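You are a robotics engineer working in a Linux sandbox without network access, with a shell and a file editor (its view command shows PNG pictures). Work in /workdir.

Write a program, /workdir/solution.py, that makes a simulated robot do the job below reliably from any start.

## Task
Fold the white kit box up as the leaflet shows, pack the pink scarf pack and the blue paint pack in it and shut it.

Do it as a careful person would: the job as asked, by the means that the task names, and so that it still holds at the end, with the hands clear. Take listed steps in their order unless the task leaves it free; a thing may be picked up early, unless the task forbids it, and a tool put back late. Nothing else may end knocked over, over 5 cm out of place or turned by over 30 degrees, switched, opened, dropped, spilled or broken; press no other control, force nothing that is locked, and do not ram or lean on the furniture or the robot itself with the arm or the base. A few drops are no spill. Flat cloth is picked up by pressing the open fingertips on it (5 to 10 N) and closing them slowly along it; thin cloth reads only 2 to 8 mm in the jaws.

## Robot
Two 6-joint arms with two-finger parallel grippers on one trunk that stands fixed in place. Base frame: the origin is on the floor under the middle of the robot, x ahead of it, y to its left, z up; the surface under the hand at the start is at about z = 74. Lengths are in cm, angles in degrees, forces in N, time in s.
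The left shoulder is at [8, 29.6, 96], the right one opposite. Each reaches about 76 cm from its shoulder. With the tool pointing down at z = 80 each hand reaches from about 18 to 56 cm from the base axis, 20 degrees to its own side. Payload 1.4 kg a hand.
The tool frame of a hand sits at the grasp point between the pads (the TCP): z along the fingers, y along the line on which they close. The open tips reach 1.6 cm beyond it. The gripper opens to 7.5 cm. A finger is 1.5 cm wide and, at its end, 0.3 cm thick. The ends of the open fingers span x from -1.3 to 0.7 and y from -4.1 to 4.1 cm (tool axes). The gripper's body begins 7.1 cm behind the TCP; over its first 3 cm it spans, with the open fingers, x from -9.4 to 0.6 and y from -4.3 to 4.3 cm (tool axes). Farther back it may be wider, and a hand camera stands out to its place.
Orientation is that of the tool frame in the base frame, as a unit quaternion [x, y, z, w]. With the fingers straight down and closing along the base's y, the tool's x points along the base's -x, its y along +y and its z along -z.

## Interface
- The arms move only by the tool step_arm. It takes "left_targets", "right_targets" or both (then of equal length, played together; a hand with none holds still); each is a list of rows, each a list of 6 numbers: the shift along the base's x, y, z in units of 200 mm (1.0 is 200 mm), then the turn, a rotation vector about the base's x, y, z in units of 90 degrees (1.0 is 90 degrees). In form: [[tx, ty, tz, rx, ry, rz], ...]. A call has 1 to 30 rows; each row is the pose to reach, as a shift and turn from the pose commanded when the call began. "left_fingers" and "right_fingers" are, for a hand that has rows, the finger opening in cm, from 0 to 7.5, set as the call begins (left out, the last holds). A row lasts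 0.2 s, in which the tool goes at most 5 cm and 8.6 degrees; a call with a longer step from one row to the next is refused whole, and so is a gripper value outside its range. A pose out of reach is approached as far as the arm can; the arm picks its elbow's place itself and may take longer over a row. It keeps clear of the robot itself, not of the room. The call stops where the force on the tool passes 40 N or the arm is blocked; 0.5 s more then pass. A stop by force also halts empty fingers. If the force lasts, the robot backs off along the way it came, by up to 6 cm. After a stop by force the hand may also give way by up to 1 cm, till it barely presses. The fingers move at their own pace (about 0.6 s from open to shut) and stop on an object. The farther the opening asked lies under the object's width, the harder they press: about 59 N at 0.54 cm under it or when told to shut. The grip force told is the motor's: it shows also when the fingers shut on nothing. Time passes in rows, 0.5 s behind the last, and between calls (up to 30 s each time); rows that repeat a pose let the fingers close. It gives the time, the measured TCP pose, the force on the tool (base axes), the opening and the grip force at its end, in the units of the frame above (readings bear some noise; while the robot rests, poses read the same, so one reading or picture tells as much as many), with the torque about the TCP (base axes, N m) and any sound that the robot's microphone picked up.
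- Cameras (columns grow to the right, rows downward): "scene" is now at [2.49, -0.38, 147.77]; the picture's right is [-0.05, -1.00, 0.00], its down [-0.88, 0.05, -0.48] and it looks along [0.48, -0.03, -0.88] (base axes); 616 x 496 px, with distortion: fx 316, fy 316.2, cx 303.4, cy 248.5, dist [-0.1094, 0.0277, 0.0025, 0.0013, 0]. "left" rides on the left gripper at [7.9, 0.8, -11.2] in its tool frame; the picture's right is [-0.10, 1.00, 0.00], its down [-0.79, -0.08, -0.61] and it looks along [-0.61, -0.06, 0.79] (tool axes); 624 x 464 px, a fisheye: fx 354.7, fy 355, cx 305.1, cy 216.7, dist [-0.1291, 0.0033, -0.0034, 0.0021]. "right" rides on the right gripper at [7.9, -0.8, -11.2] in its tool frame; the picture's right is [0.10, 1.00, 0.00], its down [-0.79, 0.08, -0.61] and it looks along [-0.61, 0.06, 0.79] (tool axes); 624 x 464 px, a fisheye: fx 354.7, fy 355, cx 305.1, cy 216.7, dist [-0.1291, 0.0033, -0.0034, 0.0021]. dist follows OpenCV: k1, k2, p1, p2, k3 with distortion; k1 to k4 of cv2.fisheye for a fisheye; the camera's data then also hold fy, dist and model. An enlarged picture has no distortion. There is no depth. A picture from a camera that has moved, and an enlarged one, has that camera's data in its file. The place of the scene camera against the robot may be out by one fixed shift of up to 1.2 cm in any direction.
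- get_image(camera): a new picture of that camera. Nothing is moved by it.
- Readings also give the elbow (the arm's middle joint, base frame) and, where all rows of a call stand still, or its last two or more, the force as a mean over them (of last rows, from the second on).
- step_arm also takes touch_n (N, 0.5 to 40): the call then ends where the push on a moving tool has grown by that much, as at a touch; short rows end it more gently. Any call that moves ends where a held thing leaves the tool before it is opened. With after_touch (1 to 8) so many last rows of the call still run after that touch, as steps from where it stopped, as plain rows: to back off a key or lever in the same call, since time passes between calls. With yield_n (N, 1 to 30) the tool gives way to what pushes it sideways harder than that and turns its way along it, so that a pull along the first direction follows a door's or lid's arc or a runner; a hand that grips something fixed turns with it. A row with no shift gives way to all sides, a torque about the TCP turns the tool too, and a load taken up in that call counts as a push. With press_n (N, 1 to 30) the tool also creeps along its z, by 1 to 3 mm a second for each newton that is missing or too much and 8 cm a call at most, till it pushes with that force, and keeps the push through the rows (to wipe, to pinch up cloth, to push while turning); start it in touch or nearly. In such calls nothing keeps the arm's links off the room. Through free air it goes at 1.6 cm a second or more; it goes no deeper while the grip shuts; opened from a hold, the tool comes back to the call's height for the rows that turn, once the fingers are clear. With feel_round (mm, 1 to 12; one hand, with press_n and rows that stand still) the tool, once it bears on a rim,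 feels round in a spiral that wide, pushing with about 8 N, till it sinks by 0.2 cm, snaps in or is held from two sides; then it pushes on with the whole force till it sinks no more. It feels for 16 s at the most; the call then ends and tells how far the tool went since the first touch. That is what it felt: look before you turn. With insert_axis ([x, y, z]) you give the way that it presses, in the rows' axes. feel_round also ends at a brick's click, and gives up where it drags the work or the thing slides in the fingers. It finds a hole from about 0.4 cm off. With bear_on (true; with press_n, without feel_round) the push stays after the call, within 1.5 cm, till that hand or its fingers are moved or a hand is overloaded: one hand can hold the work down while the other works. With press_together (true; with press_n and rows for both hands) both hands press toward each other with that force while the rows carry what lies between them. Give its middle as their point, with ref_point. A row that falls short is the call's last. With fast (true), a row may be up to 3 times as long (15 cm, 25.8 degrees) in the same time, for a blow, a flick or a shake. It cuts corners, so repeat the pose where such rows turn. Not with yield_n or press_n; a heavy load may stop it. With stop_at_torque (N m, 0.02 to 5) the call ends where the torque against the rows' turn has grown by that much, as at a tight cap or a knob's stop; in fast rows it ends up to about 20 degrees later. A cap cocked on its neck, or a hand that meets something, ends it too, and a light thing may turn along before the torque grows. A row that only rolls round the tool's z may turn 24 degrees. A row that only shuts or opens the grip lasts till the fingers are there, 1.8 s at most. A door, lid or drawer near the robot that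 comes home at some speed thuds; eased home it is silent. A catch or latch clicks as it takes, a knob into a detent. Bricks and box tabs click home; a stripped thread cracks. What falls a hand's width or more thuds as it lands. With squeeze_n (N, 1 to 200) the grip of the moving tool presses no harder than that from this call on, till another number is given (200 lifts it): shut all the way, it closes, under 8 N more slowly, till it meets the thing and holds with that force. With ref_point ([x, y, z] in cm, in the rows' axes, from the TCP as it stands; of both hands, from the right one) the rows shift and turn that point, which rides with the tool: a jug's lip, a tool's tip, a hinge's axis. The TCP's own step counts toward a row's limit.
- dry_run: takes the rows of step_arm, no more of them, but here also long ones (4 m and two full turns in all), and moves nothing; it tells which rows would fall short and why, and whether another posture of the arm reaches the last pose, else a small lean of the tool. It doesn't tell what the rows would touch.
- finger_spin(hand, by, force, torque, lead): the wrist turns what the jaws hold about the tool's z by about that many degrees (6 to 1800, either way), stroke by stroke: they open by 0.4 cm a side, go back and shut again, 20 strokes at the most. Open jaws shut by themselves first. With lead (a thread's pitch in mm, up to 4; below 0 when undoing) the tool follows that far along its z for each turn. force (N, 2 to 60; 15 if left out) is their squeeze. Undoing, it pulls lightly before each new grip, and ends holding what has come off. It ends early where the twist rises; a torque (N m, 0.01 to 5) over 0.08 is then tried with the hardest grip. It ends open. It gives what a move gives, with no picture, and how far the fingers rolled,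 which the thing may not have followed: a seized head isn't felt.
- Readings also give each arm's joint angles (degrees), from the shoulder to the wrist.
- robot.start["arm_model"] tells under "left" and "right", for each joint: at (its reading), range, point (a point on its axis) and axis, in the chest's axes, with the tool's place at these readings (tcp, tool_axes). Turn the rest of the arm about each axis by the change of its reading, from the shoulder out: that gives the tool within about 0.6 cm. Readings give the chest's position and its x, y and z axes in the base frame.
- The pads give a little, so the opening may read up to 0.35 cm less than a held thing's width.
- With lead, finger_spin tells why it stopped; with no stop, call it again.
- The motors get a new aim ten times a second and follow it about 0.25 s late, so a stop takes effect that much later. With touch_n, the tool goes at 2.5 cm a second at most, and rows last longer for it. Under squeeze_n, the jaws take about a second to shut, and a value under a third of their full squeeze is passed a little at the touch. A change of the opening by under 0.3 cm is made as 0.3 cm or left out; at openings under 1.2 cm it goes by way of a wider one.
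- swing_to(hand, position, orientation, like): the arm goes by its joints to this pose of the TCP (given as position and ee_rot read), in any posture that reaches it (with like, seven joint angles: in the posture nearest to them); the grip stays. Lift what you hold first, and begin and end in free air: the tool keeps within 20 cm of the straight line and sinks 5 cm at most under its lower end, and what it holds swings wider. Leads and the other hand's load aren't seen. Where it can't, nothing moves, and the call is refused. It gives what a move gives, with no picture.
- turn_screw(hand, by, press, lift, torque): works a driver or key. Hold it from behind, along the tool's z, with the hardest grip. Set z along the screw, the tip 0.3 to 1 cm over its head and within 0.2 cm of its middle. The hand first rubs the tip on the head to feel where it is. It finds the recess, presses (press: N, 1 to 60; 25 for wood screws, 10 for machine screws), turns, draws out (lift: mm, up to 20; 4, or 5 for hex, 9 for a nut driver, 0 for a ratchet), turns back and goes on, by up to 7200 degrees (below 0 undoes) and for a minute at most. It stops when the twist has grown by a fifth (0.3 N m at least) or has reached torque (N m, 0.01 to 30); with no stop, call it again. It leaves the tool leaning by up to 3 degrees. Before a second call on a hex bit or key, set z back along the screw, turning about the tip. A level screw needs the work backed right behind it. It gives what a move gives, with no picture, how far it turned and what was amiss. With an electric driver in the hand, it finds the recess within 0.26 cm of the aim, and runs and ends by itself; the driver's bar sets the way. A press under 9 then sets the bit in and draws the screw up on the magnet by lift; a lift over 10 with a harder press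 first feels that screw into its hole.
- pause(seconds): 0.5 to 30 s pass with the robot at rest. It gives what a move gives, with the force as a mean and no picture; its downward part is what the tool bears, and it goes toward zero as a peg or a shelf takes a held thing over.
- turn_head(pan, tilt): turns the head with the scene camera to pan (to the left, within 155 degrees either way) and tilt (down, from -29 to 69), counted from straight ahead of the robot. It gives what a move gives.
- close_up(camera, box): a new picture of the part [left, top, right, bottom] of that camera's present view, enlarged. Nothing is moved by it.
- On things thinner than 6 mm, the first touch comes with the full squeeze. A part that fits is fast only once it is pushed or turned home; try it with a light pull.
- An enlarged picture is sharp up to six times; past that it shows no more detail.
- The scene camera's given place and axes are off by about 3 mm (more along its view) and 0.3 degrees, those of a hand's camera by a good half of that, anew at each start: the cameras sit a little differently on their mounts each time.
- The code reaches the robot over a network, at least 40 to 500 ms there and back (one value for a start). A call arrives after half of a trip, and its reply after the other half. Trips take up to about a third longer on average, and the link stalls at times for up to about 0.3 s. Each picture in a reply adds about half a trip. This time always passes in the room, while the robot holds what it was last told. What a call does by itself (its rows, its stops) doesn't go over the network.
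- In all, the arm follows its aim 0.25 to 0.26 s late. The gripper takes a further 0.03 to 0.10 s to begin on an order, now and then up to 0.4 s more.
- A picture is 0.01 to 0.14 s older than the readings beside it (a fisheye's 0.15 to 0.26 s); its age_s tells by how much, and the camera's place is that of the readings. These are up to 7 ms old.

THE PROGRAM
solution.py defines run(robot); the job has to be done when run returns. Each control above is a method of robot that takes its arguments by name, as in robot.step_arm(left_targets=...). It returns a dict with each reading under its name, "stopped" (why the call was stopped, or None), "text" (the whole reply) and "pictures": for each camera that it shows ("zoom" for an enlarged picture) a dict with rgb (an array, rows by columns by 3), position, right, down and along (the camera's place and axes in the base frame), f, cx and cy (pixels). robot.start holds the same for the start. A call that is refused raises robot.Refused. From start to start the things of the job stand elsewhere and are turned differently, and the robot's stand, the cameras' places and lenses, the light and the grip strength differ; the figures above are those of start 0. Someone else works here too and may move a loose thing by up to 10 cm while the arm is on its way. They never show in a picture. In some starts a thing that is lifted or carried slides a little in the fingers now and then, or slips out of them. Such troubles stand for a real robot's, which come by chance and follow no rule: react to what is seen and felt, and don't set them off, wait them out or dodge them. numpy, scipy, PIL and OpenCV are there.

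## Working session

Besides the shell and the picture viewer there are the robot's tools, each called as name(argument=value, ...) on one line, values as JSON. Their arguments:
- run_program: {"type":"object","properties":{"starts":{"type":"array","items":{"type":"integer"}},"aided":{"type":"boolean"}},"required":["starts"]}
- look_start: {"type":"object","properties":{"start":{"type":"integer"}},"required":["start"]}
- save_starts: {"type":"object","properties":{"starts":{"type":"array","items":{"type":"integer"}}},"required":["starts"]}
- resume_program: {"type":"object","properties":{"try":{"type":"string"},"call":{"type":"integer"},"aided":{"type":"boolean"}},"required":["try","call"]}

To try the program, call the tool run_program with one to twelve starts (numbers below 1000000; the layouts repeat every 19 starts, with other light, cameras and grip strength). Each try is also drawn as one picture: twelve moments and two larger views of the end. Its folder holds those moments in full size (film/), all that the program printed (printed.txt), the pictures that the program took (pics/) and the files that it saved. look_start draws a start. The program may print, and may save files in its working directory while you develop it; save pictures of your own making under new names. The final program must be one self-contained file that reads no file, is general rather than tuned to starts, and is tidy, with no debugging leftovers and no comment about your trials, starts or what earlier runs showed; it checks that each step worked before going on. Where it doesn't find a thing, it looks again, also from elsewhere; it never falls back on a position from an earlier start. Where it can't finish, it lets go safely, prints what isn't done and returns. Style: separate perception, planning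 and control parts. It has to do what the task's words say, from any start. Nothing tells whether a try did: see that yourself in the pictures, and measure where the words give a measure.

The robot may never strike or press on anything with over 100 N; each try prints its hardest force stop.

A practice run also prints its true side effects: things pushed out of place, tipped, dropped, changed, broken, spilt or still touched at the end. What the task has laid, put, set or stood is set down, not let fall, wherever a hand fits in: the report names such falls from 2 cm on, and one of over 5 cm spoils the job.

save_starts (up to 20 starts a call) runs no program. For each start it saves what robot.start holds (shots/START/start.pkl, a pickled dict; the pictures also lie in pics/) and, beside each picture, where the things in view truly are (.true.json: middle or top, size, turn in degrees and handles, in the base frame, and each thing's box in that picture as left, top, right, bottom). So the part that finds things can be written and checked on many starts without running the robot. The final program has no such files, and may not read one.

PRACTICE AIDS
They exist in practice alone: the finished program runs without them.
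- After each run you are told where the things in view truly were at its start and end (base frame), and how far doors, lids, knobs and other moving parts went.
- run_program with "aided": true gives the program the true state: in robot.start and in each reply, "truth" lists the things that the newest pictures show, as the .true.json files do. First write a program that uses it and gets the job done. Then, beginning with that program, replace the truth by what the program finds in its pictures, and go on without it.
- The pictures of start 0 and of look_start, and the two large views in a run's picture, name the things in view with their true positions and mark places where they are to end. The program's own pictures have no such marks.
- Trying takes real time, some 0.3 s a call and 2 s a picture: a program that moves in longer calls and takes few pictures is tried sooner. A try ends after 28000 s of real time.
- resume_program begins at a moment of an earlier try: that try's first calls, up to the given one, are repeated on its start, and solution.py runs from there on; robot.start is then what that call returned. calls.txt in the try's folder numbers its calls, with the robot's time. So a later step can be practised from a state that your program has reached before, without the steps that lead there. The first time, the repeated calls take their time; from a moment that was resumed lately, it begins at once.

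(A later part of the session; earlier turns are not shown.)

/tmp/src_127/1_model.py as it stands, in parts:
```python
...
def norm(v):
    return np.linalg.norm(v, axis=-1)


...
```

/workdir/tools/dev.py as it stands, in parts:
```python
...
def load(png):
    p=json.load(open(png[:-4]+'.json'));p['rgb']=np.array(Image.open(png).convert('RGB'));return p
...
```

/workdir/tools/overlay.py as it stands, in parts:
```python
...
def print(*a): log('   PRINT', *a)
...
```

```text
truly, parts that move: white kit box right front ear turns from 90 (shut) to 0 (open) degrees: -0 at the start, -25.5 to 148.9 on the way, 89.6 at the end; white kit box right side turns from 90 (shut) to 0 (open) degrees: 0 at the start, 0 to 145.4 on the way, 90.2 at the end; white kit box right back ear turns from 90 (shut) to 0 (open) degrees: 0 at the start, -25.4 to 149.5 on the way, 89.5 at the end; white kit box lid flap turns from 90 (shut) to 0 (open) degrees: 0 at the start, 0 to 112 on the way, 85 at the end; white kit box front wall turns from 90 (shut) to 0 (open) degrees: -0 at the start, -0.5 to 90.6 on the way, 89.5 at the end; white kit box left lid wing turns from 90 (shut) to 0 (open) degrees: 0 at the start, 0 to 153.4 on the way, 90.7 at the end; white kit box wall top turns from 90 (shut) to 0 (open) degrees: -0 at the start, -0.3 to 97.7 on the way, 84.8 at the end; white kit box inner wall turns from 90 (shut) to 0 (open) degrees: -0 at the start, -0 to 109.2 on the way, 94.4 at the end
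The box is folded, packed and shut.

start 416: the program ran to its end; ended at 1456 s after 769 calls; force stops 0; side effects: none; picture: runs/129_start416/film.png
truly, at the start (base frame, cm): white kit box middle [40.6, -11.1, 74.1], turned 134.0 degrees; pink scarf pack middle [56.7, 20.4, 75.0], turned -134.0 degrees; white kit box inside top [40.5, -11.2, 74.3], turned 134.0 degrees; blue paint pack middle [67.7, 12.8, 74.9], turned -138.0 degrees; white kit box back wall middle [32.9, -18.5, 74.1], turned to -0.0 degrees (shut 90.0, open 0.0); white kit box right back ear middle [25.2, -10.4, 74.1], turned to 0.0 degrees (shut 90.0, open 0.0); white kit box right side middle [32.9, -3.0, 74.1], turned to 0.0 degrees (shut 90.0, open 0.0); white kit box lid middle [25.6, -25.6, 74.1], turned to 0.0 degrees (shut 90.0, open 0.0); white kit box right lid wing middle [18.3, -18.5, 74.1], turned to 0.0 degrees (shut 90.0, open 0.0); white kit box left back ear middle [40.7, -26.6, 74.1], turned to 0.0 degrees (shut 90.0, open 0.0); white kit box left side middle [48.4, -19.2, 74.1], turned to 0.0 degrees (shut 90.0, open 0.0); white kit box left lid wing middle [32.4, -33.2, 74.1], turned to 0.0 degrees (shut 90.0, open 0.0); white kit box front wall middle [48.4, -3.7, 74.1], turned to -0.0 degrees (shut 90.0, open 0.0); white kit box right front ear middle [40.6, 4.4, 74.1], turned to -0.0 degrees (shut 90.0, open 0.0); white kit box lid flap middle [18.6, -32.4, 74.1], turned to 0.0 degrees (shut 90.0, open 0.0); white kit box wall top middle [50.4, -1.6, 74.1], turned to -0.0 degrees (shut 90.0, open 0.0)
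truly, at the end (base frame, cm): white kit box middle [43.6, 0.7, 74.1], turned 156.0 degrees; white kit box inside top [43.5, 0.5, 74.3], turned 156.0 degrees; blue paint pack middle [47.5, -1.4, 75.2], turned 66.0 degrees; kit box leaflet middle [55.6, -35.3, 87.3], turned -139.0 degrees; white kit box right front ear middle [41.6, 10.2, 76.7], turned to 89.6 degrees (shut 90.0, open 0.0); white kit box back wall middle [40.2, -6.9, 76.7], turned to 87.7 degrees (shut 90.0, open 0.0); white kit box wall top middle [46.8, 7.8, 79.3], turned to 85.1 degrees (shut 90.0, open 0.0); white kit box right side middle [35.7, 4.3, 76.7], turned to 89.7 degrees (shut 90.0, open 0.0); white kit box right back ear middle [35.0, -4.1, 76.7], turned to 89.5 degrees (shut 90.0, open 0.0); white kit box right lid wing middle [35.9, 3.6, 77.0], turned to 90.6 degrees (shut 90.0, open 0.0); white kit box front wall middle [47.0, 8.1, 76.7], turned to 89.5 degrees (shut 90.0, open 0.0); white kit box inner wall middle [46.7, 7.5, 76.8], turned to 94.0 degrees (shut 90.0, open 0.0); white kit box lid flap middle [46.5, 7.1, 76.5], turned to 85.1 degrees (shut 90.0, open 0.0); desk fan plug middle [28.8, -82.6, 88.0], turned -135.0 degrees
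truly, parts that move: white kit box back wall turns from 90 (shut) to 0 (open) degrees: -0 at the start, -9.6 to 90.5 on the way, 87.7 at the end; white kit box right back ear turns from 90 (shut) to 0 (open) degrees: 0 at the start, -25.6 to 148.2 on the way, 89.5 at the end; white kit box right side turns from 90 (shut) to 0 (open) degrees: 0 at the start, 0 to 145.4 on the way, 89.7 at the end; white kit box lid turns from 90 (shut) to 0 (open) degrees: 0 at the start, -0.8 to 94.8 on the way, 94.7 at the end; white kit box right lid wing turns from 90 (shut) to 0 (open) degrees: 0 at the start, 0 to 153.3 on the way, 90.6 at the end; white kit box left back ear turns from 90 (shut) to 0 (open) degrees: 0 at the start, -22.9 to 149.8 on the way, 89.5 at the end; white kit box left side turns from 90 (shut) to 0 (open) degrees: 0 at the start, 0 to 144.5 on the way, 89.7 at the end; white kit box left lid wing turns from 90 (shut) to 0 (open) degrees: 0 at the start, 0 to 151.6 on the way, 89.7 at the end
The box is folded, packed and shut.

start 417: the program ran to its end; ended at 1329 s after 705 calls; force stops 0; side effects: none; picture: runs/129_start417/film.png
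truly, at the start (base frame, cm): white kit box middle [36.9, -14.7, 74.1], turned 117.0 degrees; pink scarf pack middle [48.3, 10.6, 75.0], turned 59.0 degrees; white kit box inside top [36.7, -14.8, 74.3], turned 117.0 degrees; blue paint pack middle [69.1, 6.1, 74.9], turned 4.0 degrees; white kit box back wall middle [27.3, -19.6, 74.1], turned to -0.0 degrees (shut 90.0, open 0.0); white kit box left side middle [41.9, -24.7, 74.1], turned to 0.0 degrees (shut 90.0, open 0.0); white kit box left back ear middle [32.4, -29.5, 74.1], turned to 0.0 degrees (shut 90.0, open 0.0); white kit box right side middle [31.8, -4.7, 74.1], turned to 0.0 degrees (shut 90.0, open 0.0); white kit box front wall middle [46.4, -9.8, 74.1], turned to -0.0 degrees (shut 90.0, open 0.0); white kit box right back ear middle [22.3, -9.6, 74.1], turned to 0.0 degrees (shut 90.0, open 0.0); white kit box lid middle [18.2, -24.2, 74.1], turned to 0.0 degrees (shut 90.0, open 0.0); white kit box left front ear middle [51.5, -19.8, 74.1], turned to -0.0 degrees (shut 90.0, open 0.0); white kit box wall top middle [49.0, -8.5, 74.1], turned to -0.0 degrees (shut 90.0, open 0.0); white kit box left lid wing middle [22.5, -33.4, 74.1], turned to 0.0 degrees (shut 90.0, open 0.0); kit box leaflet middle [54.1, -36.0, 87.3], turned -138.0 degrees; white kit box right front ear middle [41.3, 0.2, 74.1], turned to -0.0 degrees (shut 90.0, open 0.0)
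truly, at the end (base frame, cm): white kit box middle [43.3, 2.0, 74.1], turned 155.0 degrees; white kit box inside top [43.2, 1.8, 74.3], turned 155.0 degrees; blue paint pack middle [46.9, 0.1, 75.2], turned -116.0 degrees; kit box leaflet middle [54.4, -36.3, 87.3], turned -139.0 degrees; white kit box right front ear middle [41.4, 11.5, 76.7], turned to 89.6 degrees (shut 90.0, open 0.0); white kit box wall top middle [46.6, 9.1, 79.3], turned to 87.1 degrees (shut 90.0, open 0.0); white kit box right side middle [35.4, 5.6, 76.7], turned to 89.7 degrees (shut 90.0, open 0.0); white kit box right lid wing middle [35.8, 5.0, 77.0], turned to 92.9 degrees (shut 90.0, open 0.0); white kit box front wall middle [46.7, 9.4, 76.7], turned to 89.4 degrees (shut 90.0, open 0.0); white kit box inner wall middle [46.4, 8.8, 76.8], turned to 92.0 degrees (shut 90.0, open 0.0); white kit box lid flap middle [46.2, 8.4, 76.5], turned to 85.1 degrees (shut 90.0, open 0.0); white kit box back wall middle [39.8, -5.5, 76.7], turned to 87.7 degrees (shut 90.0, open 0.0); white kit box right back ear middle [34.7, -2.7, 76.7], turned to 89.5 degrees (shut 90.0, open 0.0); white kit box lid middle [43.0, 1.4, 78.9], turned to 94.6 degrees (shut 90.0, open 0.0)
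truly, parts that move: white kit box back wall turns from 90 (shut) to 0 (open) degrees: -0 at the start, -6.6 to 90.5 on the way, 87.7 at the end; white kit box left side turns from 90 (shut) to 0 (open) degrees: 0 at the start, 0 to 144.8 on the way, 89.7 at the end; white kit box left back ear turns from 90 (shut) to 0 (open) degrees: 0 at the start, -23.8 to 147.4 on the way, 89.5 at the end; white kit box right side turns from 90 (shut) to 0 (open) degrees: 0 at the start, 0 to 145.3 on the way, 89.7 at the end; white kit box front wall turns from 90 (shut) to 0 (open) degrees: -0 at the start, -11.6 to 90.6 on the way, 89.4 at the end; white kit box right back ear turns from 90 (shut) to 0 (open) degrees: 0 at the start, -25.1 to 147.7 on the way, 89.5 at the end; white kit box lid turns from 90 (shut) to 0 (open) degrees: 0 at the start, -1.4 to 94.7 on the way, 94.6 at the end; white kit box left front ear turns from 90 (shut) to 0 (open) degrees: -0 at the start, -23.8 to 149.3 on the way, 89.6 at the end
lift the wall top: stopped in row 4 (right hand): the arm was blocked (hand on something outside); the commanded pose is now the measured one; looking again
The box is folded, packed and shut.

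start 418: the program ran to its end; ended at 1372 s after 709 calls; force stops 0; side effects: none; picture: runs/129_start418/film.png
truly, at the start (base frame, cm): white kit box middle [36.8, -5.7, 74.1], turned 119.0 degrees; pink scarf pack middle [50.2, 21.8, 75.0], turned -4.0 degrees; white kit box inside top [36.6, -5.8, 74.3], turned 119.0 degrees; blue paint pack middle [67.1, 11.8, 74.9], turned 146.0 degrees; white kit box back wall middle [27.4, -10.9, 74.1], turned to -0.0 degrees (shut 90.0, open 0.0); white kit box left back ear middle [32.9, -20.7, 74.1], turned to 0.0 degrees (shut 90.0, open 0.0); white kit box left side middle [42.2, -15.6, 74.1], turned to 0.0 degrees (shut 90.0, open 0.0); white kit box lid middle [18.5, -15.9, 74.1], turned to 0.0 degrees (shut 90.0, open 0.0); white kit box right back ear middle [22.0, -1.1, 74.1], turned to 0.0 degrees (shut 90.0, open 0.0); white kit box right side middle [31.4, 4.1, 74.1], turned to 0.0 degrees (shut 90.0, open 0.0); white kit box left lid wing middle [23.1, -24.9, 74.1], turned to 0.0 degrees (shut 90.0, open 0.0); white kit box front wall middle [46.2, -0.5, 74.1], turned to -0.0 degrees (shut 90.0, open 0.0); white kit box right lid wing middle [13.3, -7.1, 74.1], turned to 0.0 degrees (shut 90.0, open 0.0); white kit box left front ear middle [51.6, -10.3, 74.1], turned to -0.0 degrees (shut 90.0, open 0.0); white kit box wall top middle [48.7, 0.8, 74.1], turned to -0.0 degrees (shut 90.0, open 0.0); kit box leaflet middle [54.7, -27.9, 87.3], turned -138.0 degrees
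truly, at the end (base frame, cm): white kit box middle [42.3, 10.0, 74.1], turned 159.0 degrees; pink scarf pack middle [45.5, 8.0, 75.3], turned -111.0 degrees; white kit box inside top [42.2, 9.8, 74.3], turned 159.0 degrees; blue paint pack middle [38.4, 11.2, 75.2], turned 69.0 degrees; white kit box right front ear middle [39.8, 19.4, 76.7], turned to 89.6 degrees (shut 90.0, open 0.0); white kit box wall top middle [45.1, 17.3, 79.3], turned to 84.1 degrees (shut 90.0, open 0.0); kit box leaflet middle [54.7, -27.9, 87.3], turned -138.0 degrees; white kit box right side middle [34.2, 13.1, 76.7], turned to 89.7 degrees (shut 90.0, open 0.0); white kit box right lid wing middle [34.5, 12.5, 76.9], turned to 92.0 degrees (shut 90.0, open 0.0); white kit box front wall middle [45.3, 17.6, 76.7], turned to 89.5 degrees (shut 90.0, open 0.0); white kit box inner wall middle [45.0, 16.9, 76.8], turned to 95.1 degrees (shut 90.0, open 0.0); white kit box lid flap middle [44.8, 16.5, 76.5], turned to 85.1 degrees (shut 90.0, open 0.0); white kit box lid middle [42.0, 9.3, 78.9], turned to 94.7 degrees (shut 90.0, open 0.0); white kit box right back ear middle [34.0, 4.8, 76.7], turned to 89.5 degrees (shut 90.0, open 0.0); white kit box back wall middle [39.3, 2.3, 76.7], turned to 87.7 degrees (shut 90.0, open 0.0); white kit box left lid wing middle [49.8, 6.6, 76.9], turned to 89.5 degrees (shut 90.0, open 0.0)
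truly, parts that move: white kit box back wall turns from 90 (shut) to 0 (open) degrees: -0 at the start, -4.7 to 90.5 on the way, 87.7 at the end; white kit box left back ear turns from 90 (shut) to 0 (open) degrees: 0 at the start, -17.1 to 147.9 on the way, 90.1 at the end; white kit box left side turns from 90 (shut) to 0 (open) degrees: 0 at the start, 0 to 142.3 on the way, 89.7 at the end; white kit box lid turns from 90 (shut) to 0 (open) degrees: 0 at the start, -1.2 to 94.8 on the way, 94.7 at the end; white kit box right back ear turns from 90 (shut) to 0 (open) degrees: 0 at the start, -21.8 to 149.1 on the way, 89.5 at the end; white kit box right side turns from 90 (shut) to 0 (open) degrees: 0 at the start, 0 to 144 on the way, 89.7 at the end; white kit box left lid wing turns from 90 (shut) to 0 (open) degrees: 0 at the start, 0 to 150.9 on the way, 89.5 at the end; white kit box front wall turns from 90 (shut) to 0 (open) degrees: -0 at the start, -10.8 to 90.6 on the way, 89.5 at the end
The box is folded, packed and shut.

start 423: the program ran to its end; ended at 1539 s after 783 calls; force stops 1, the hardest at 40 N; side effects: none; picture: runs/129_start423/film.png
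truly, at the start (base frame, cm): white kit box middle [29.2, -6.3, 74.1], turned 153.0 degrees; pink scarf pack middle [47.8, 17.4, 75.0], turned -142.0 degrees; white kit box inside top [29.1, -6.4, 74.3], turned 153.0 degrees; blue paint pack middle [58.3, 6.4, 74.9], turned -163.0 degrees; white kit box back wall middle [24.3, -15.8, 74.1], turned to -0.0 degrees (shut 90.0, open 0.0); white kit box left side middle [39.2, -11.3, 74.1], turned to 0.0 degrees (shut 90.0, open 0.0); white kit box left back ear middle [34.3, -20.9, 74.1], turned to 0.0 degrees (shut 90.0, open 0.0); white kit box front wall middle [34.0, 3.3, 74.1], turned to -0.0 degrees (shut 90.0, open 0.0); white kit box right side middle [19.2, -1.2, 74.1], turned to 0.0 degrees (shut 90.0, open 0.0); white kit box left front ear middle [44.0, -1.7, 74.1], turned to -0.0 degrees (shut 90.0, open 0.0); white kit box right back ear middle [14.4, -10.7, 74.1], turned to 0.0 degrees (shut 90.0, open 0.0); white kit box wall top middle [35.3, 5.9, 74.1], turned to -0.0 degrees (shut 90.0, open 0.0); white kit box lid middle [19.7, -24.9, 74.1], turned to 0.0 degrees (shut 90.0, open 0.0); white kit box left lid wing middle [28.6, -29.8, 74.1], turned to 0.0 degrees (shut 90.0, open 0.0); white kit box inner wall middle [36.6, 8.4, 74.1], turned to -0.0 degrees (shut 90.0, open 0.0); white kit box right front ear middle [24.0, 8.4, 74.1], turned to -0.0 degrees (shut 90.0, open 0.0)
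truly, at the end (base frame, cm): white kit box middle [41.4, 9.9, 74.1], turned 163.0 degrees; white kit box inside top [41.3, 9.7, 74.3], turned 163.0 degrees; blue paint pack middle [41.2, 6.0, 75.2], turned 162.0 degrees; kit box leaflet middle [40.1, -41.6, 87.3], turned -125.0 degrees; white kit box right front ear middle [38.2, 19.0, 76.7], turned to 89.6 degrees (shut 90.0, open 0.0); white kit box wall top middle [43.7, 17.4, 79.3], turned to 83.2 degrees (shut 90.0, open 0.0); white kit box front wall middle [43.8, 17.7, 76.7], turned to 89.5 degrees (shut 90.0, open 0.0); white kit box inner wall middle [43.6, 17.0, 76.8], turned to 95.9 degrees (shut 90.0, open 0.0); white kit box right side middle [33.1, 12.4, 76.7], turned to 89.7 degrees (shut 90.0, open 0.0); white kit box lid flap middle [43.4, 16.6, 76.6], turned to 85.4 degrees (shut 90.0, open 0.0); white kit box right lid wing middle [33.4, 11.8, 77.0], turned to 88.1 degrees (shut 90.0, open 0.0); white kit box lid middle [41.2, 9.2, 79.0], turned to 94.4 degrees (shut 90.0, open 0.0); white kit box right back ear middle [33.6, 4.0, 76.7], turned to 89.5 degrees (shut 90.0, open 0.0); white kit box left lid wing middle [49.1, 7.1, 77.0], turned to 90.7 degrees (shut 90.0, open 0.0); white kit box left side middle [49.7, 7.3, 76.7], turned to 89.7 degrees (shut 90.0, open 0.0); white kit box back wall middle [39.0, 2.0, 76.7], turned to 87.6 degrees (shut 90.0, open 0.0)
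truly, parts that move: white kit box back wall turns from 90 (shut) to 0 (open) degrees: -0 at the start, -1.7 to 90.5 on the way, 87.6 at the end; white kit box left side turns from 90 (shut) to 0 (open) degrees: 0 at the start, 0 to 143.4 on the way, 89.7 at the end; white kit box left back ear turns from 90 (shut) to 0 (open) degrees: 0 at the start, -20 to 149.2 on the way, 87.4 at the end; white kit box front wall turns from 90 (shut) to 0 (open) degrees: -0 at the start, -9.8 to 90.6 on the way, 89.5 at the end; white kit box right side turns from 90 (shut) to 0 (open) degrees: 0 at the start, 0 to 145.4 on the way, 89.7 at the end; white kit box left front ear turns from 90 (shut) to 0 (open) degrees: -0 at the start, -20.1 to 148.1 on the way, 89.6 at the end; white kit box right back ear turns from 90 (shut) to 0 (open) degrees: 0 at the start, -25.5 to 149.5 on the way, 89.5 at the end; white kit box wall top turns from 90 (shut) to 0 (open) degrees: -0 at the start, -0.3 to 98.3 on the way, 83.2 at the end
The box is folded, packed and shut.
```

```bash
cd /workdir; python3 - <<'E'
import glob,cv2,numpy as np,os
rows=[]
for s in (410,411,412,413,414,415,416,417,418,423):
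    fs=sorted(glob.glob(f'/workdir/runs/129_start{s}/pics/*_zoom.png'), key=lambda f:int(os.path.basename(f).split('_')[0]))
    pair=[]
    for f in (fs[-3],fs[-1]):
        im=cv2.resize(cv2.imread(f),(330,266)); cv2.putText(im,f'{s}:'+os.path.basename(f)[:3],(5,22),0,.7,(0,0,255),2); pair.append(im)
    rows.append(np.hstack(pair))
cv2.imwrite('/tmp/m.png',np.vstack([np.hstack(rows[i:i+2]) for i in range(0,10,2)]))
E
grep -n "wall top" src/*.py | head; grep -n "class Lift" -A 135 src/5_steps.py
```

```text
src/1_model.py:309:        'wall top': Panel('front wall', (13.26, 0), 0, mirrored([(13.93, 8.28), (13.26, 8.32)])),
src/1_model.py:310:        'inner wall': Panel('wall top', (13.93, 0), 0, mirrored(
src/1_model.py:333:LOCKED = {'front wall': 90, 'wall top': 90, 'inner wall': 90, 'right front ear': 90, 'left front ear': 90}
src/1_model.py:413:    return box['wall top'] + box['inner wall']
src/2_perception.py:234:    return [{'front wall': wall, 'wall top': top, 'inner wall': both - top} for wall in walls for both, top in tops]
src/4_control.py:285:            if share < .3 and count > 10 and name not in ('wall top', 'inner wall'):
src/5_steps.py:134:    """A step on the crease of a side, the wall top, the flap or a wing."""
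src/5_steps.py:1054:        lift = [Lift('wall top', progress)] if front_edge(box)[2] < .8 else []
154:class Lift(CreaseStep):
155-    """Prises a panel off the table: holds it by its edge and rolls over the inner fingertip."""
156-    ROLL, PUSH = 48, 18
157-    SEATS = (-2.5, -4, -1)        # rolls that bring the outer fingertip down to the table, tried in turn
158-
159-    def __init__(self, name, progress):
160-        super().__init__(name)
161-        self.seat, self.standing = self.SEATS[progress.tries(self) % len(self.SEATS)], False
162-        self.inset = min(1.4, 6.45 - self.LENGTHS[self.kind])
163-
164-    def __str__(self):
165-        return f'lift the {self.name}'
166-
167-    def key_poses(self, straddle):
168-        places = (-self.inset, 7), (-self.inset, .2, self.ROLL, 15)
169-        seated = centred(straddle.pose(-self.inset, .2, self.seat, self.PUSH, 7.4))
170-        return [seated] + [straddle.pose(*place, opening=7.4) for place in places]
171-
172-    def folds(self, box):
173-        if self.kind == 'top':
174-            return {self.name: 15, 'inner wall': 0}
175-        return {self.name: 50 if self.standing else 28}
176-
177-    def doubts(self, box):
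178-        least = 20 if self.standing and self.kind != 'top' else 0
179-        return [[angles for angles in angles_of(self.name) if angles[self.name] >= least]]
180-
181-    def perform(self, eyes, way):
182-        hand, straddle = Hand(eyes, way.hand, eyes.scene.box), way.straddle
183-        straddle.seat(hand, hand.frame[self.name], self.inset, 8, self.PUSH, straddle.length - 1.5, self.seat)
184-        opening = hand.opening()
185-        out = (hand.tip() - straddle.origin) @ straddle.out - opening / 2
186-        self.standing = opening < self.inset + straddle.length * cos(self.ROLL)
187-        top = 0 if self.standing else self.ROLL
188-        hand.go([straddle.pose(out, .2, roll, self.PUSH, opening - roll / 80) for roll in np.linspace(0, top, 5)[1:]],
189-                step=10, swing=25, fast=True, squeeze_n=14)
190-        hand.go(straddle.pose(out, .3, top, 4, hand.opening()))
191-        hand.go(straddle.pose(out, .5, top, 0, 7.4), 7.4, wait=1)
192-        hand.go([straddle.pose(out - .5, 3, .8 * top, 0, 7.4), straddle.pose(out - 1, 7, 0, 0, 7.4)])
193-
194-
195-class Overfold(CreaseStep):
196-    """Pinches a lifted panel and bends it past upright, so that it springs back less."""
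197-
198-    def __init__(self, name, beyond):
199-        super().__init__(name)
200-        self.beyond = beyond
201-
202-    def __str__(self):
203-        return f'fold the {self.name} up'
204-
205-    def key_poses(self, straddle):
206-        return [straddle.pose(-.6, .2, opening=6), straddle.pose(-.6, 7, opening=6),
207-                self.arc(straddle, 2.5, self.beyond)]
208-
209-    def arc(self, straddle, radius, roll):
210-        return straddle.pose(-radius * sin(roll), CARD / 2 + radius * cos(roll), roll, 2)
211-
212-    def folds(self, box):
213-        return {self.name: spring_back(90 + self.beyond)}
214-
215-    def perform(self, eyes, way):
216-        hand, straddle = Hand(eyes, way.hand, eyes.scene.box), way.straddle
217-        radius = straddle.pinch(hand, hand.frame[self.name], .4)
218-        arc = [self.arc(straddle, radius, roll) for roll in np.linspace(0, self.beyond, 8)]
219-        hand.go(arc)
220-        hand.dwell()
221-        hand.go(arc[::-1])
222-        hand.grip(2.5)
223-        hand.go(straddle.pose(.2, 8))
224-
225-
226-class FoldAstride(CreaseStep):
227-    """Bends a standing panel far over onto its neighbour, which one fingertip holds down."""
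228-    INSET, PUSH = 4.6, 18
229-
230-    def __init__(self, name):
231-        super().__init__(name)
232-        # A side's ears meet the front and back walls on the way, so it takes more force and goes less far.
233-        self.top, self.radius, self.firm = (149, 3.3, 1) if self.kind == 'side' else (159, 2.9, 0)
234-
235-    def __str__(self):
236-        return f'crease the {self.name}'
237-
238-    def stance(self, straddle, angle):
239-        """Roll and opening with which the outer finger bears on the panel at this angle."""
240-        def across(radius, angle):
241-            return radius * heading(angle) + CARD / 2 * heading(angle - 90) + [self.INSET, -CARD / 2, 0]
242-
243-        tip = across(self.radius, max(angle, 122))
244-        roll = atan(tip[1], tip[0])
245-        if angle >= 122:
246-            return roll, norm(tip)
247-        roll = np.interp(angle, (68, 122), (4, roll))
248-        return roll, across(straddle.length, angle) @ heading(roll)
249-
250-    def key_poses(self, straddle):
251-        return [straddle.pose(-self.INSET, .25, 8, 0, 7), straddle.pose(-self.INSET, 7, 4, 0, 7),
252-                self.bearing(straddle, 135, self.firm)]
253-
254-    def bearing(self, straddle, angle, firm):
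255-        roll, opening = self.stance(straddle, angle)
256-        return pushing(straddle.pose(-self.INSET, .25, roll, 0, opening),
257-                       -(self.PUSH + 4 * firm) * Z - 6 * firm * straddle.out)
258-
259-    def folds(self, box):
260-        return {self.name: 87}
261-
262-    def perform(self, eyes, way):
263-        hand, straddle, start = Hand(eyes, way.hand, eyes.scene.box), way.straddle, eyes.scene.box[self.name]
264-        roll, opening = self.stance(straddle, start)
265-        opening, top = min(7.4, opening + .8), self.top + 6 * (start > 80 and not self.firm)
266-        hand.approach(straddle.pose(-self.INSET, 7, roll / 2, 0, opening), opening)
267-        hand.go(straddle.pose(-self.INSET, 1.2, roll, 0, opening), step=2)
268-        hand.go(straddle.pose(-self.INSET, .1, roll, 0, opening), step=.5, wait=1)
269-        hand.go(straddle.pose(-self.INSET, .25, roll, self.PUSH, opening), step=1.2)
270-        for angle in np.linspace(start, top, int((top - start) / 12) + 2)[1:]:
271-            firm = self.firm * np.interp(angle, (130, top), (0, 1))
272-            hand.go(self.bearing(straddle, angle, firm), self.stance(straddle, angle)[1] - .1, step=1.5,
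273-                    squeeze_n=25 + 15 * firm)
274-        hand.dwell()
275-        for angle in np.linspace(top, 88, 4)[1:]:
276-            roll, opening = self.stance(straddle, angle)
277-            hand.go(straddle.pose(-self.INSET, .25, roll, self.PUSH / 2, opening), opening + .3)
278-        hand.go(straddle.pose(-self.INSET, .5, roll, 0, opening + 1), opening + 1)
279-        hand.go(straddle.pose(-self.INSET, 7, roll / 2, 0, opening + 1))
280-
281-
282-# ----------------------------------------------------------------------------------------- ears
283-
284-class FoldEar(HeldStep):
285-    """Pinches an ear of a raised side from above and swings it inward."""
286-
287-    def __init__(self, name, top):
288-        self.name, self.top, self.side = name, top, PANELS[name].parent
289-        self.corner = np.array([PANELS[name].hinge[0], PANELS[self.side].hinge[1], CARD / 2])
```

View /tmp/m.png

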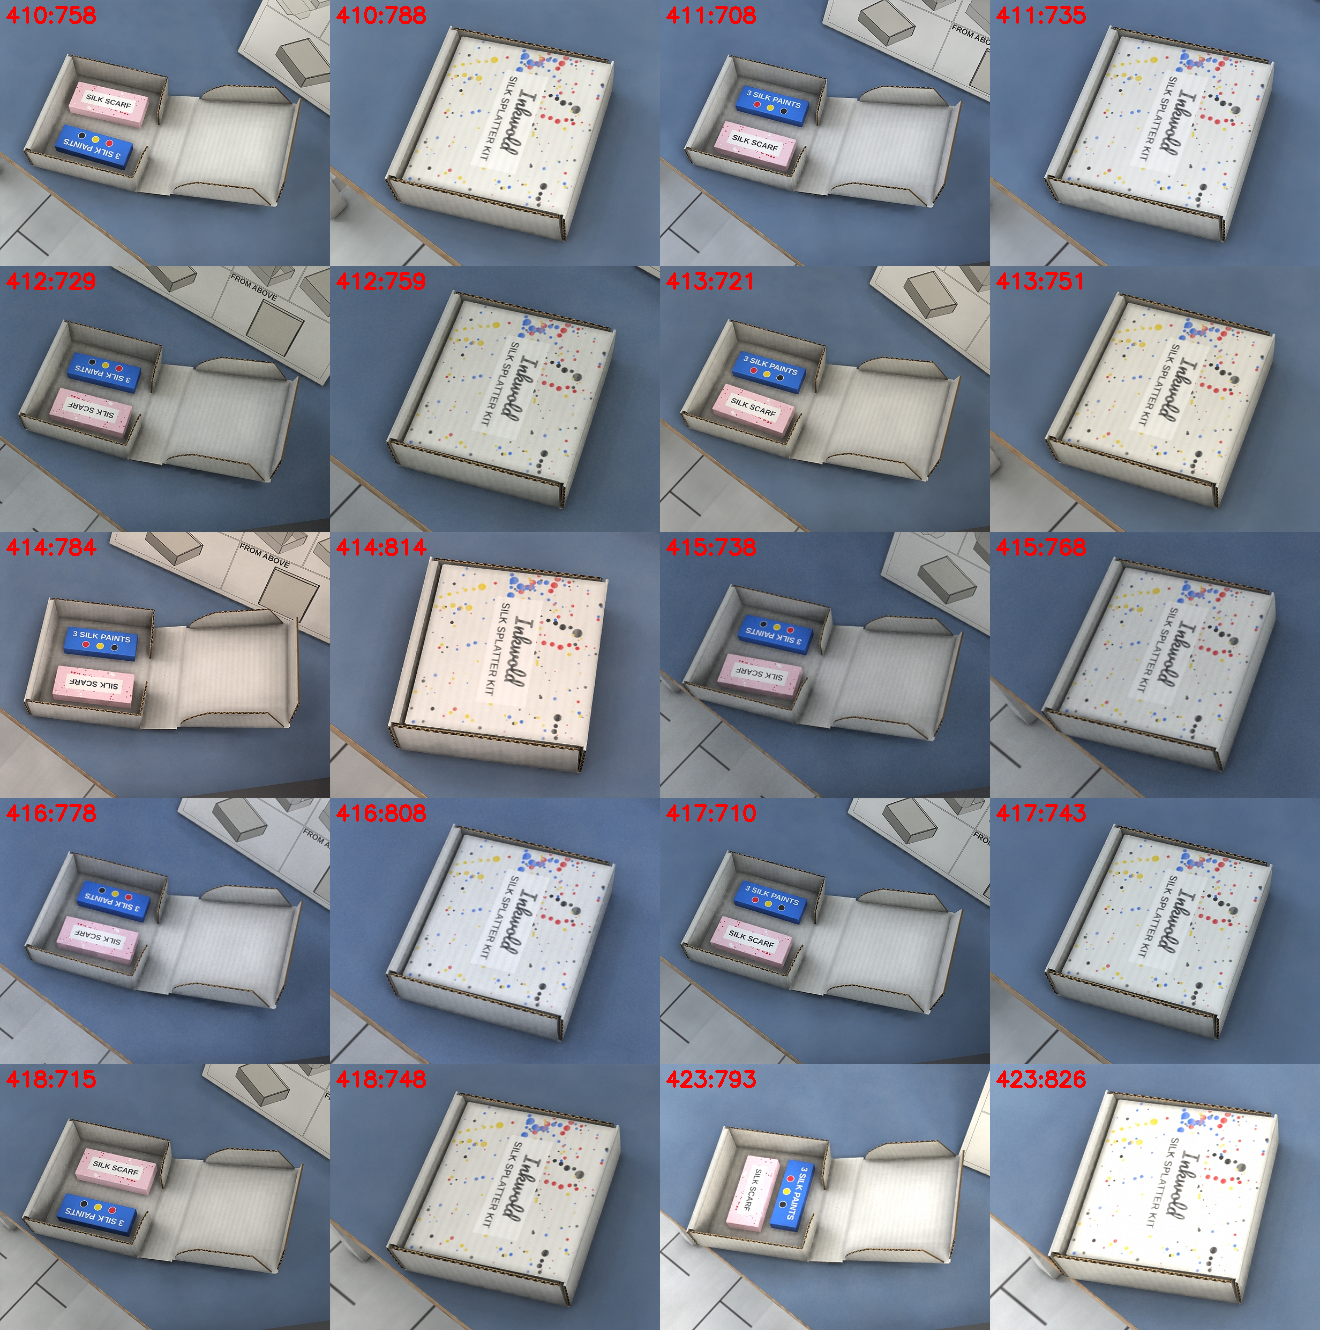

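```bash
cd /workdir; python3 - <<'E'
import glob,cv2,numpy as np,os,json
for s,c in ((410,(45.9,-38.6,87.3)),(417,(54.1,-36,87.3))):
    fs=sorted(glob.glob(f'runs/129_start{s}/pics/*_scene.png'), key=lambda f:int(os.path.basename(f).split('_')[0]))
    ref=None; last=None
    sift=cv2.SIFT_create(); bf=cv2.BFMatcher()
    for f in fs:
        j=json.load(open(f[:-3]+'json'))
        p=np.array(j['position']); R=np.array([j['right'],j['down'],j['along']]); q=R@(np.array(c)-p)
        u=np.array([j['cx'],j['cy']])+j['f']*q[:2]/q[2]
        g=cv2.imread(f,0); m=np.zeros_like(g); cv2.circle(m,tuple(int(x) for x in u),70,255,-1)
        k,d=sift.detectAndCompute(g,m)
        key=np.round(j['along'],2).tolist()
        if ref is None or ref[0]!=key:
            ref=(key,k,d); print(s,os.path.basename(f),'ref',key); last=np.zeros(2); continue
        if d is None: continue
        ms=[a for a,b in bf.knnMatch(ref[2],d,k=2) if a.distance<.7*b.distance]
        if len(ms)<8: continue
        sh=np.median([np.array(k[a.trainIdx].pt)-ref[1][a.queryIdx].pt for a in ms],0)
        if np.linalg.norm(sh-last)>.6: print(s,os.path.basename(prev),'->',os.path.basename(f),len(ms),sh.round(1))
        last=sh; prev=f
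E
```

```text
410 000_scene.png ref [0.47, -0.0, -0.88]
410 005_scene.png ref [0.46, -0.06, -0.88]
410 393_scene.png -> 411_scene.png 56 [ 1.4 -3.3]
417 000_scene.png ref [0.51, -0.2, -0.84]
417 004_scene.png ref [0.46, -0.07, -0.88]
417 182_scene.png -> 196_scene.png 43 [ 0.7 -1.1]
```

```bash
cd /workdir; ls runs/129_start410/pics | grep png | sort -V | awk -F_ '$1>=365 && $1<=430' | tr '\n' ' '; echo; ls runs/129_start417/pics | grep png | sort -V | awk -F_ '$1>=170 && $1<=215' | tr '\n' ' '; python3 - <<'E'
import cv2,numpy as np
a=[cv2.imread(f'/workdir/runs/129_start{s}/pics/{n}_scene.png')[60:340,200:560] for s,n in ((410,393),(410,411),(417,182),(417,196))]
a=[cv2.resize(x,None,fx=1.7,fy=1.7) for x in a]
cv2.imwrite('/tmp/m.png',np.vstack([np.hstack(a[:2]),np.hstack(a[2:])]))
E
```

```text
374_zoom.png 375_scene.png 377_zoom.png 392_zoom.png 393_scene.png 395_zoom.png 410_zoom.png 411_scene.png 414_zoom.png 430_zoom.png 
181_zoom.png 182_scene.png 184_zoom.png 195_zoom.png 196_scene.png 198_zoom.png 211_zoom.png 212_scene.png 214_zoom.png 
```

View /tmp/m.png

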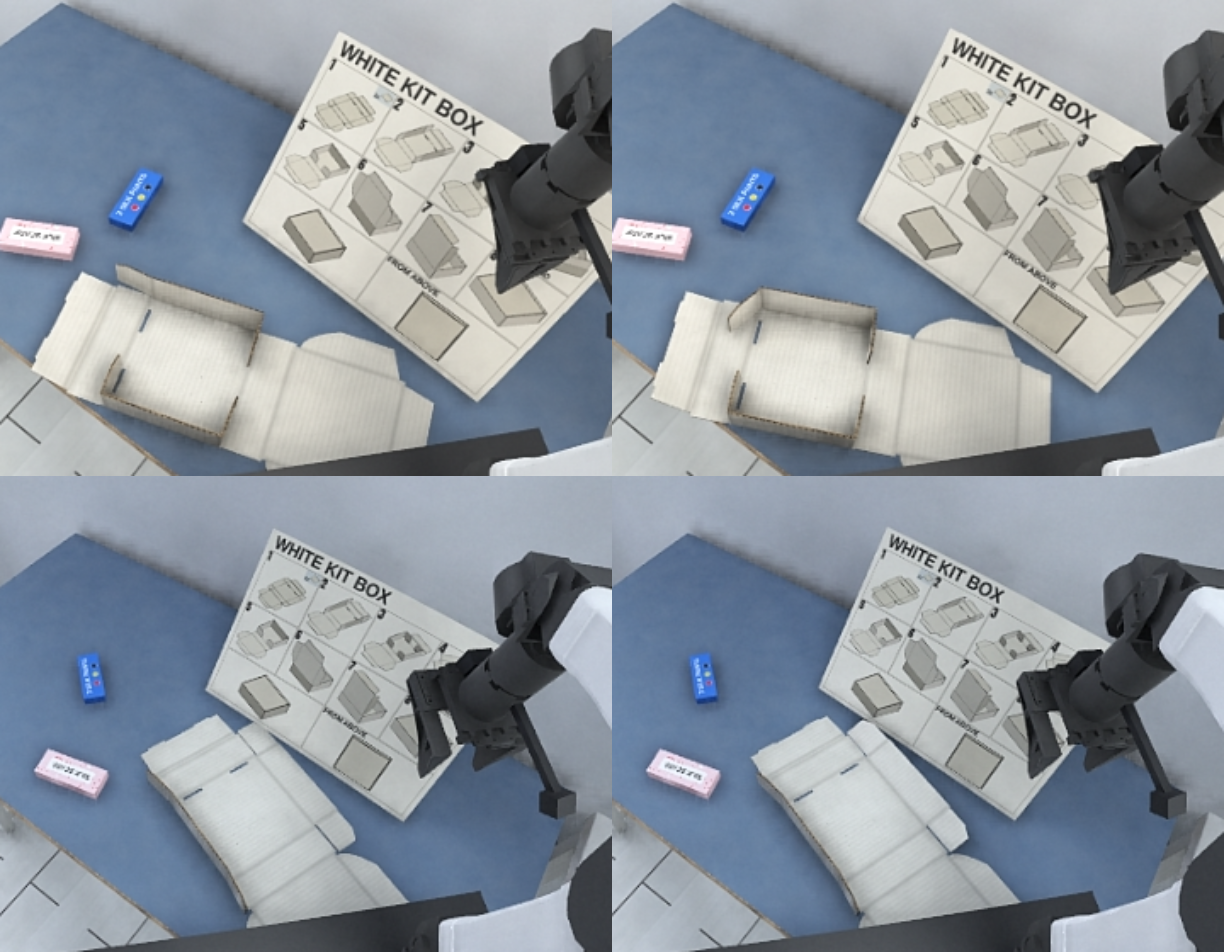

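```bash
cd /workdir; cmp solution.py runs/129_start423/solution.py && cmp solution.py runs/128_start400/solution.py && echo same; grep -n -E "^(import|from) " solution.py; grep -c -E "open\(|CONFIG|truth" solution.py; grep -l "blocked" runs/12[89]_*/printed.txt | wc -l; grep -l "fingers read" runs/12[89]_*/printed.txt | wc -l; grep -h "pack" runs/12[89]_*/printed.txt | sort | uniq -c
```

```text
same
7:import copy
8:import itertools
9:from collections import namedtuple
10:from contextlib import suppress
12:import cv2
13:import numpy as np
14:from scipy import ndimage
15:from scipy.optimize import least_squares, minimize
16:from scipy.spatial import cKDTree
17:from scipy.spatial.transform import Rotation
0
6
6
     20 The box is folded, packed and shut.
```

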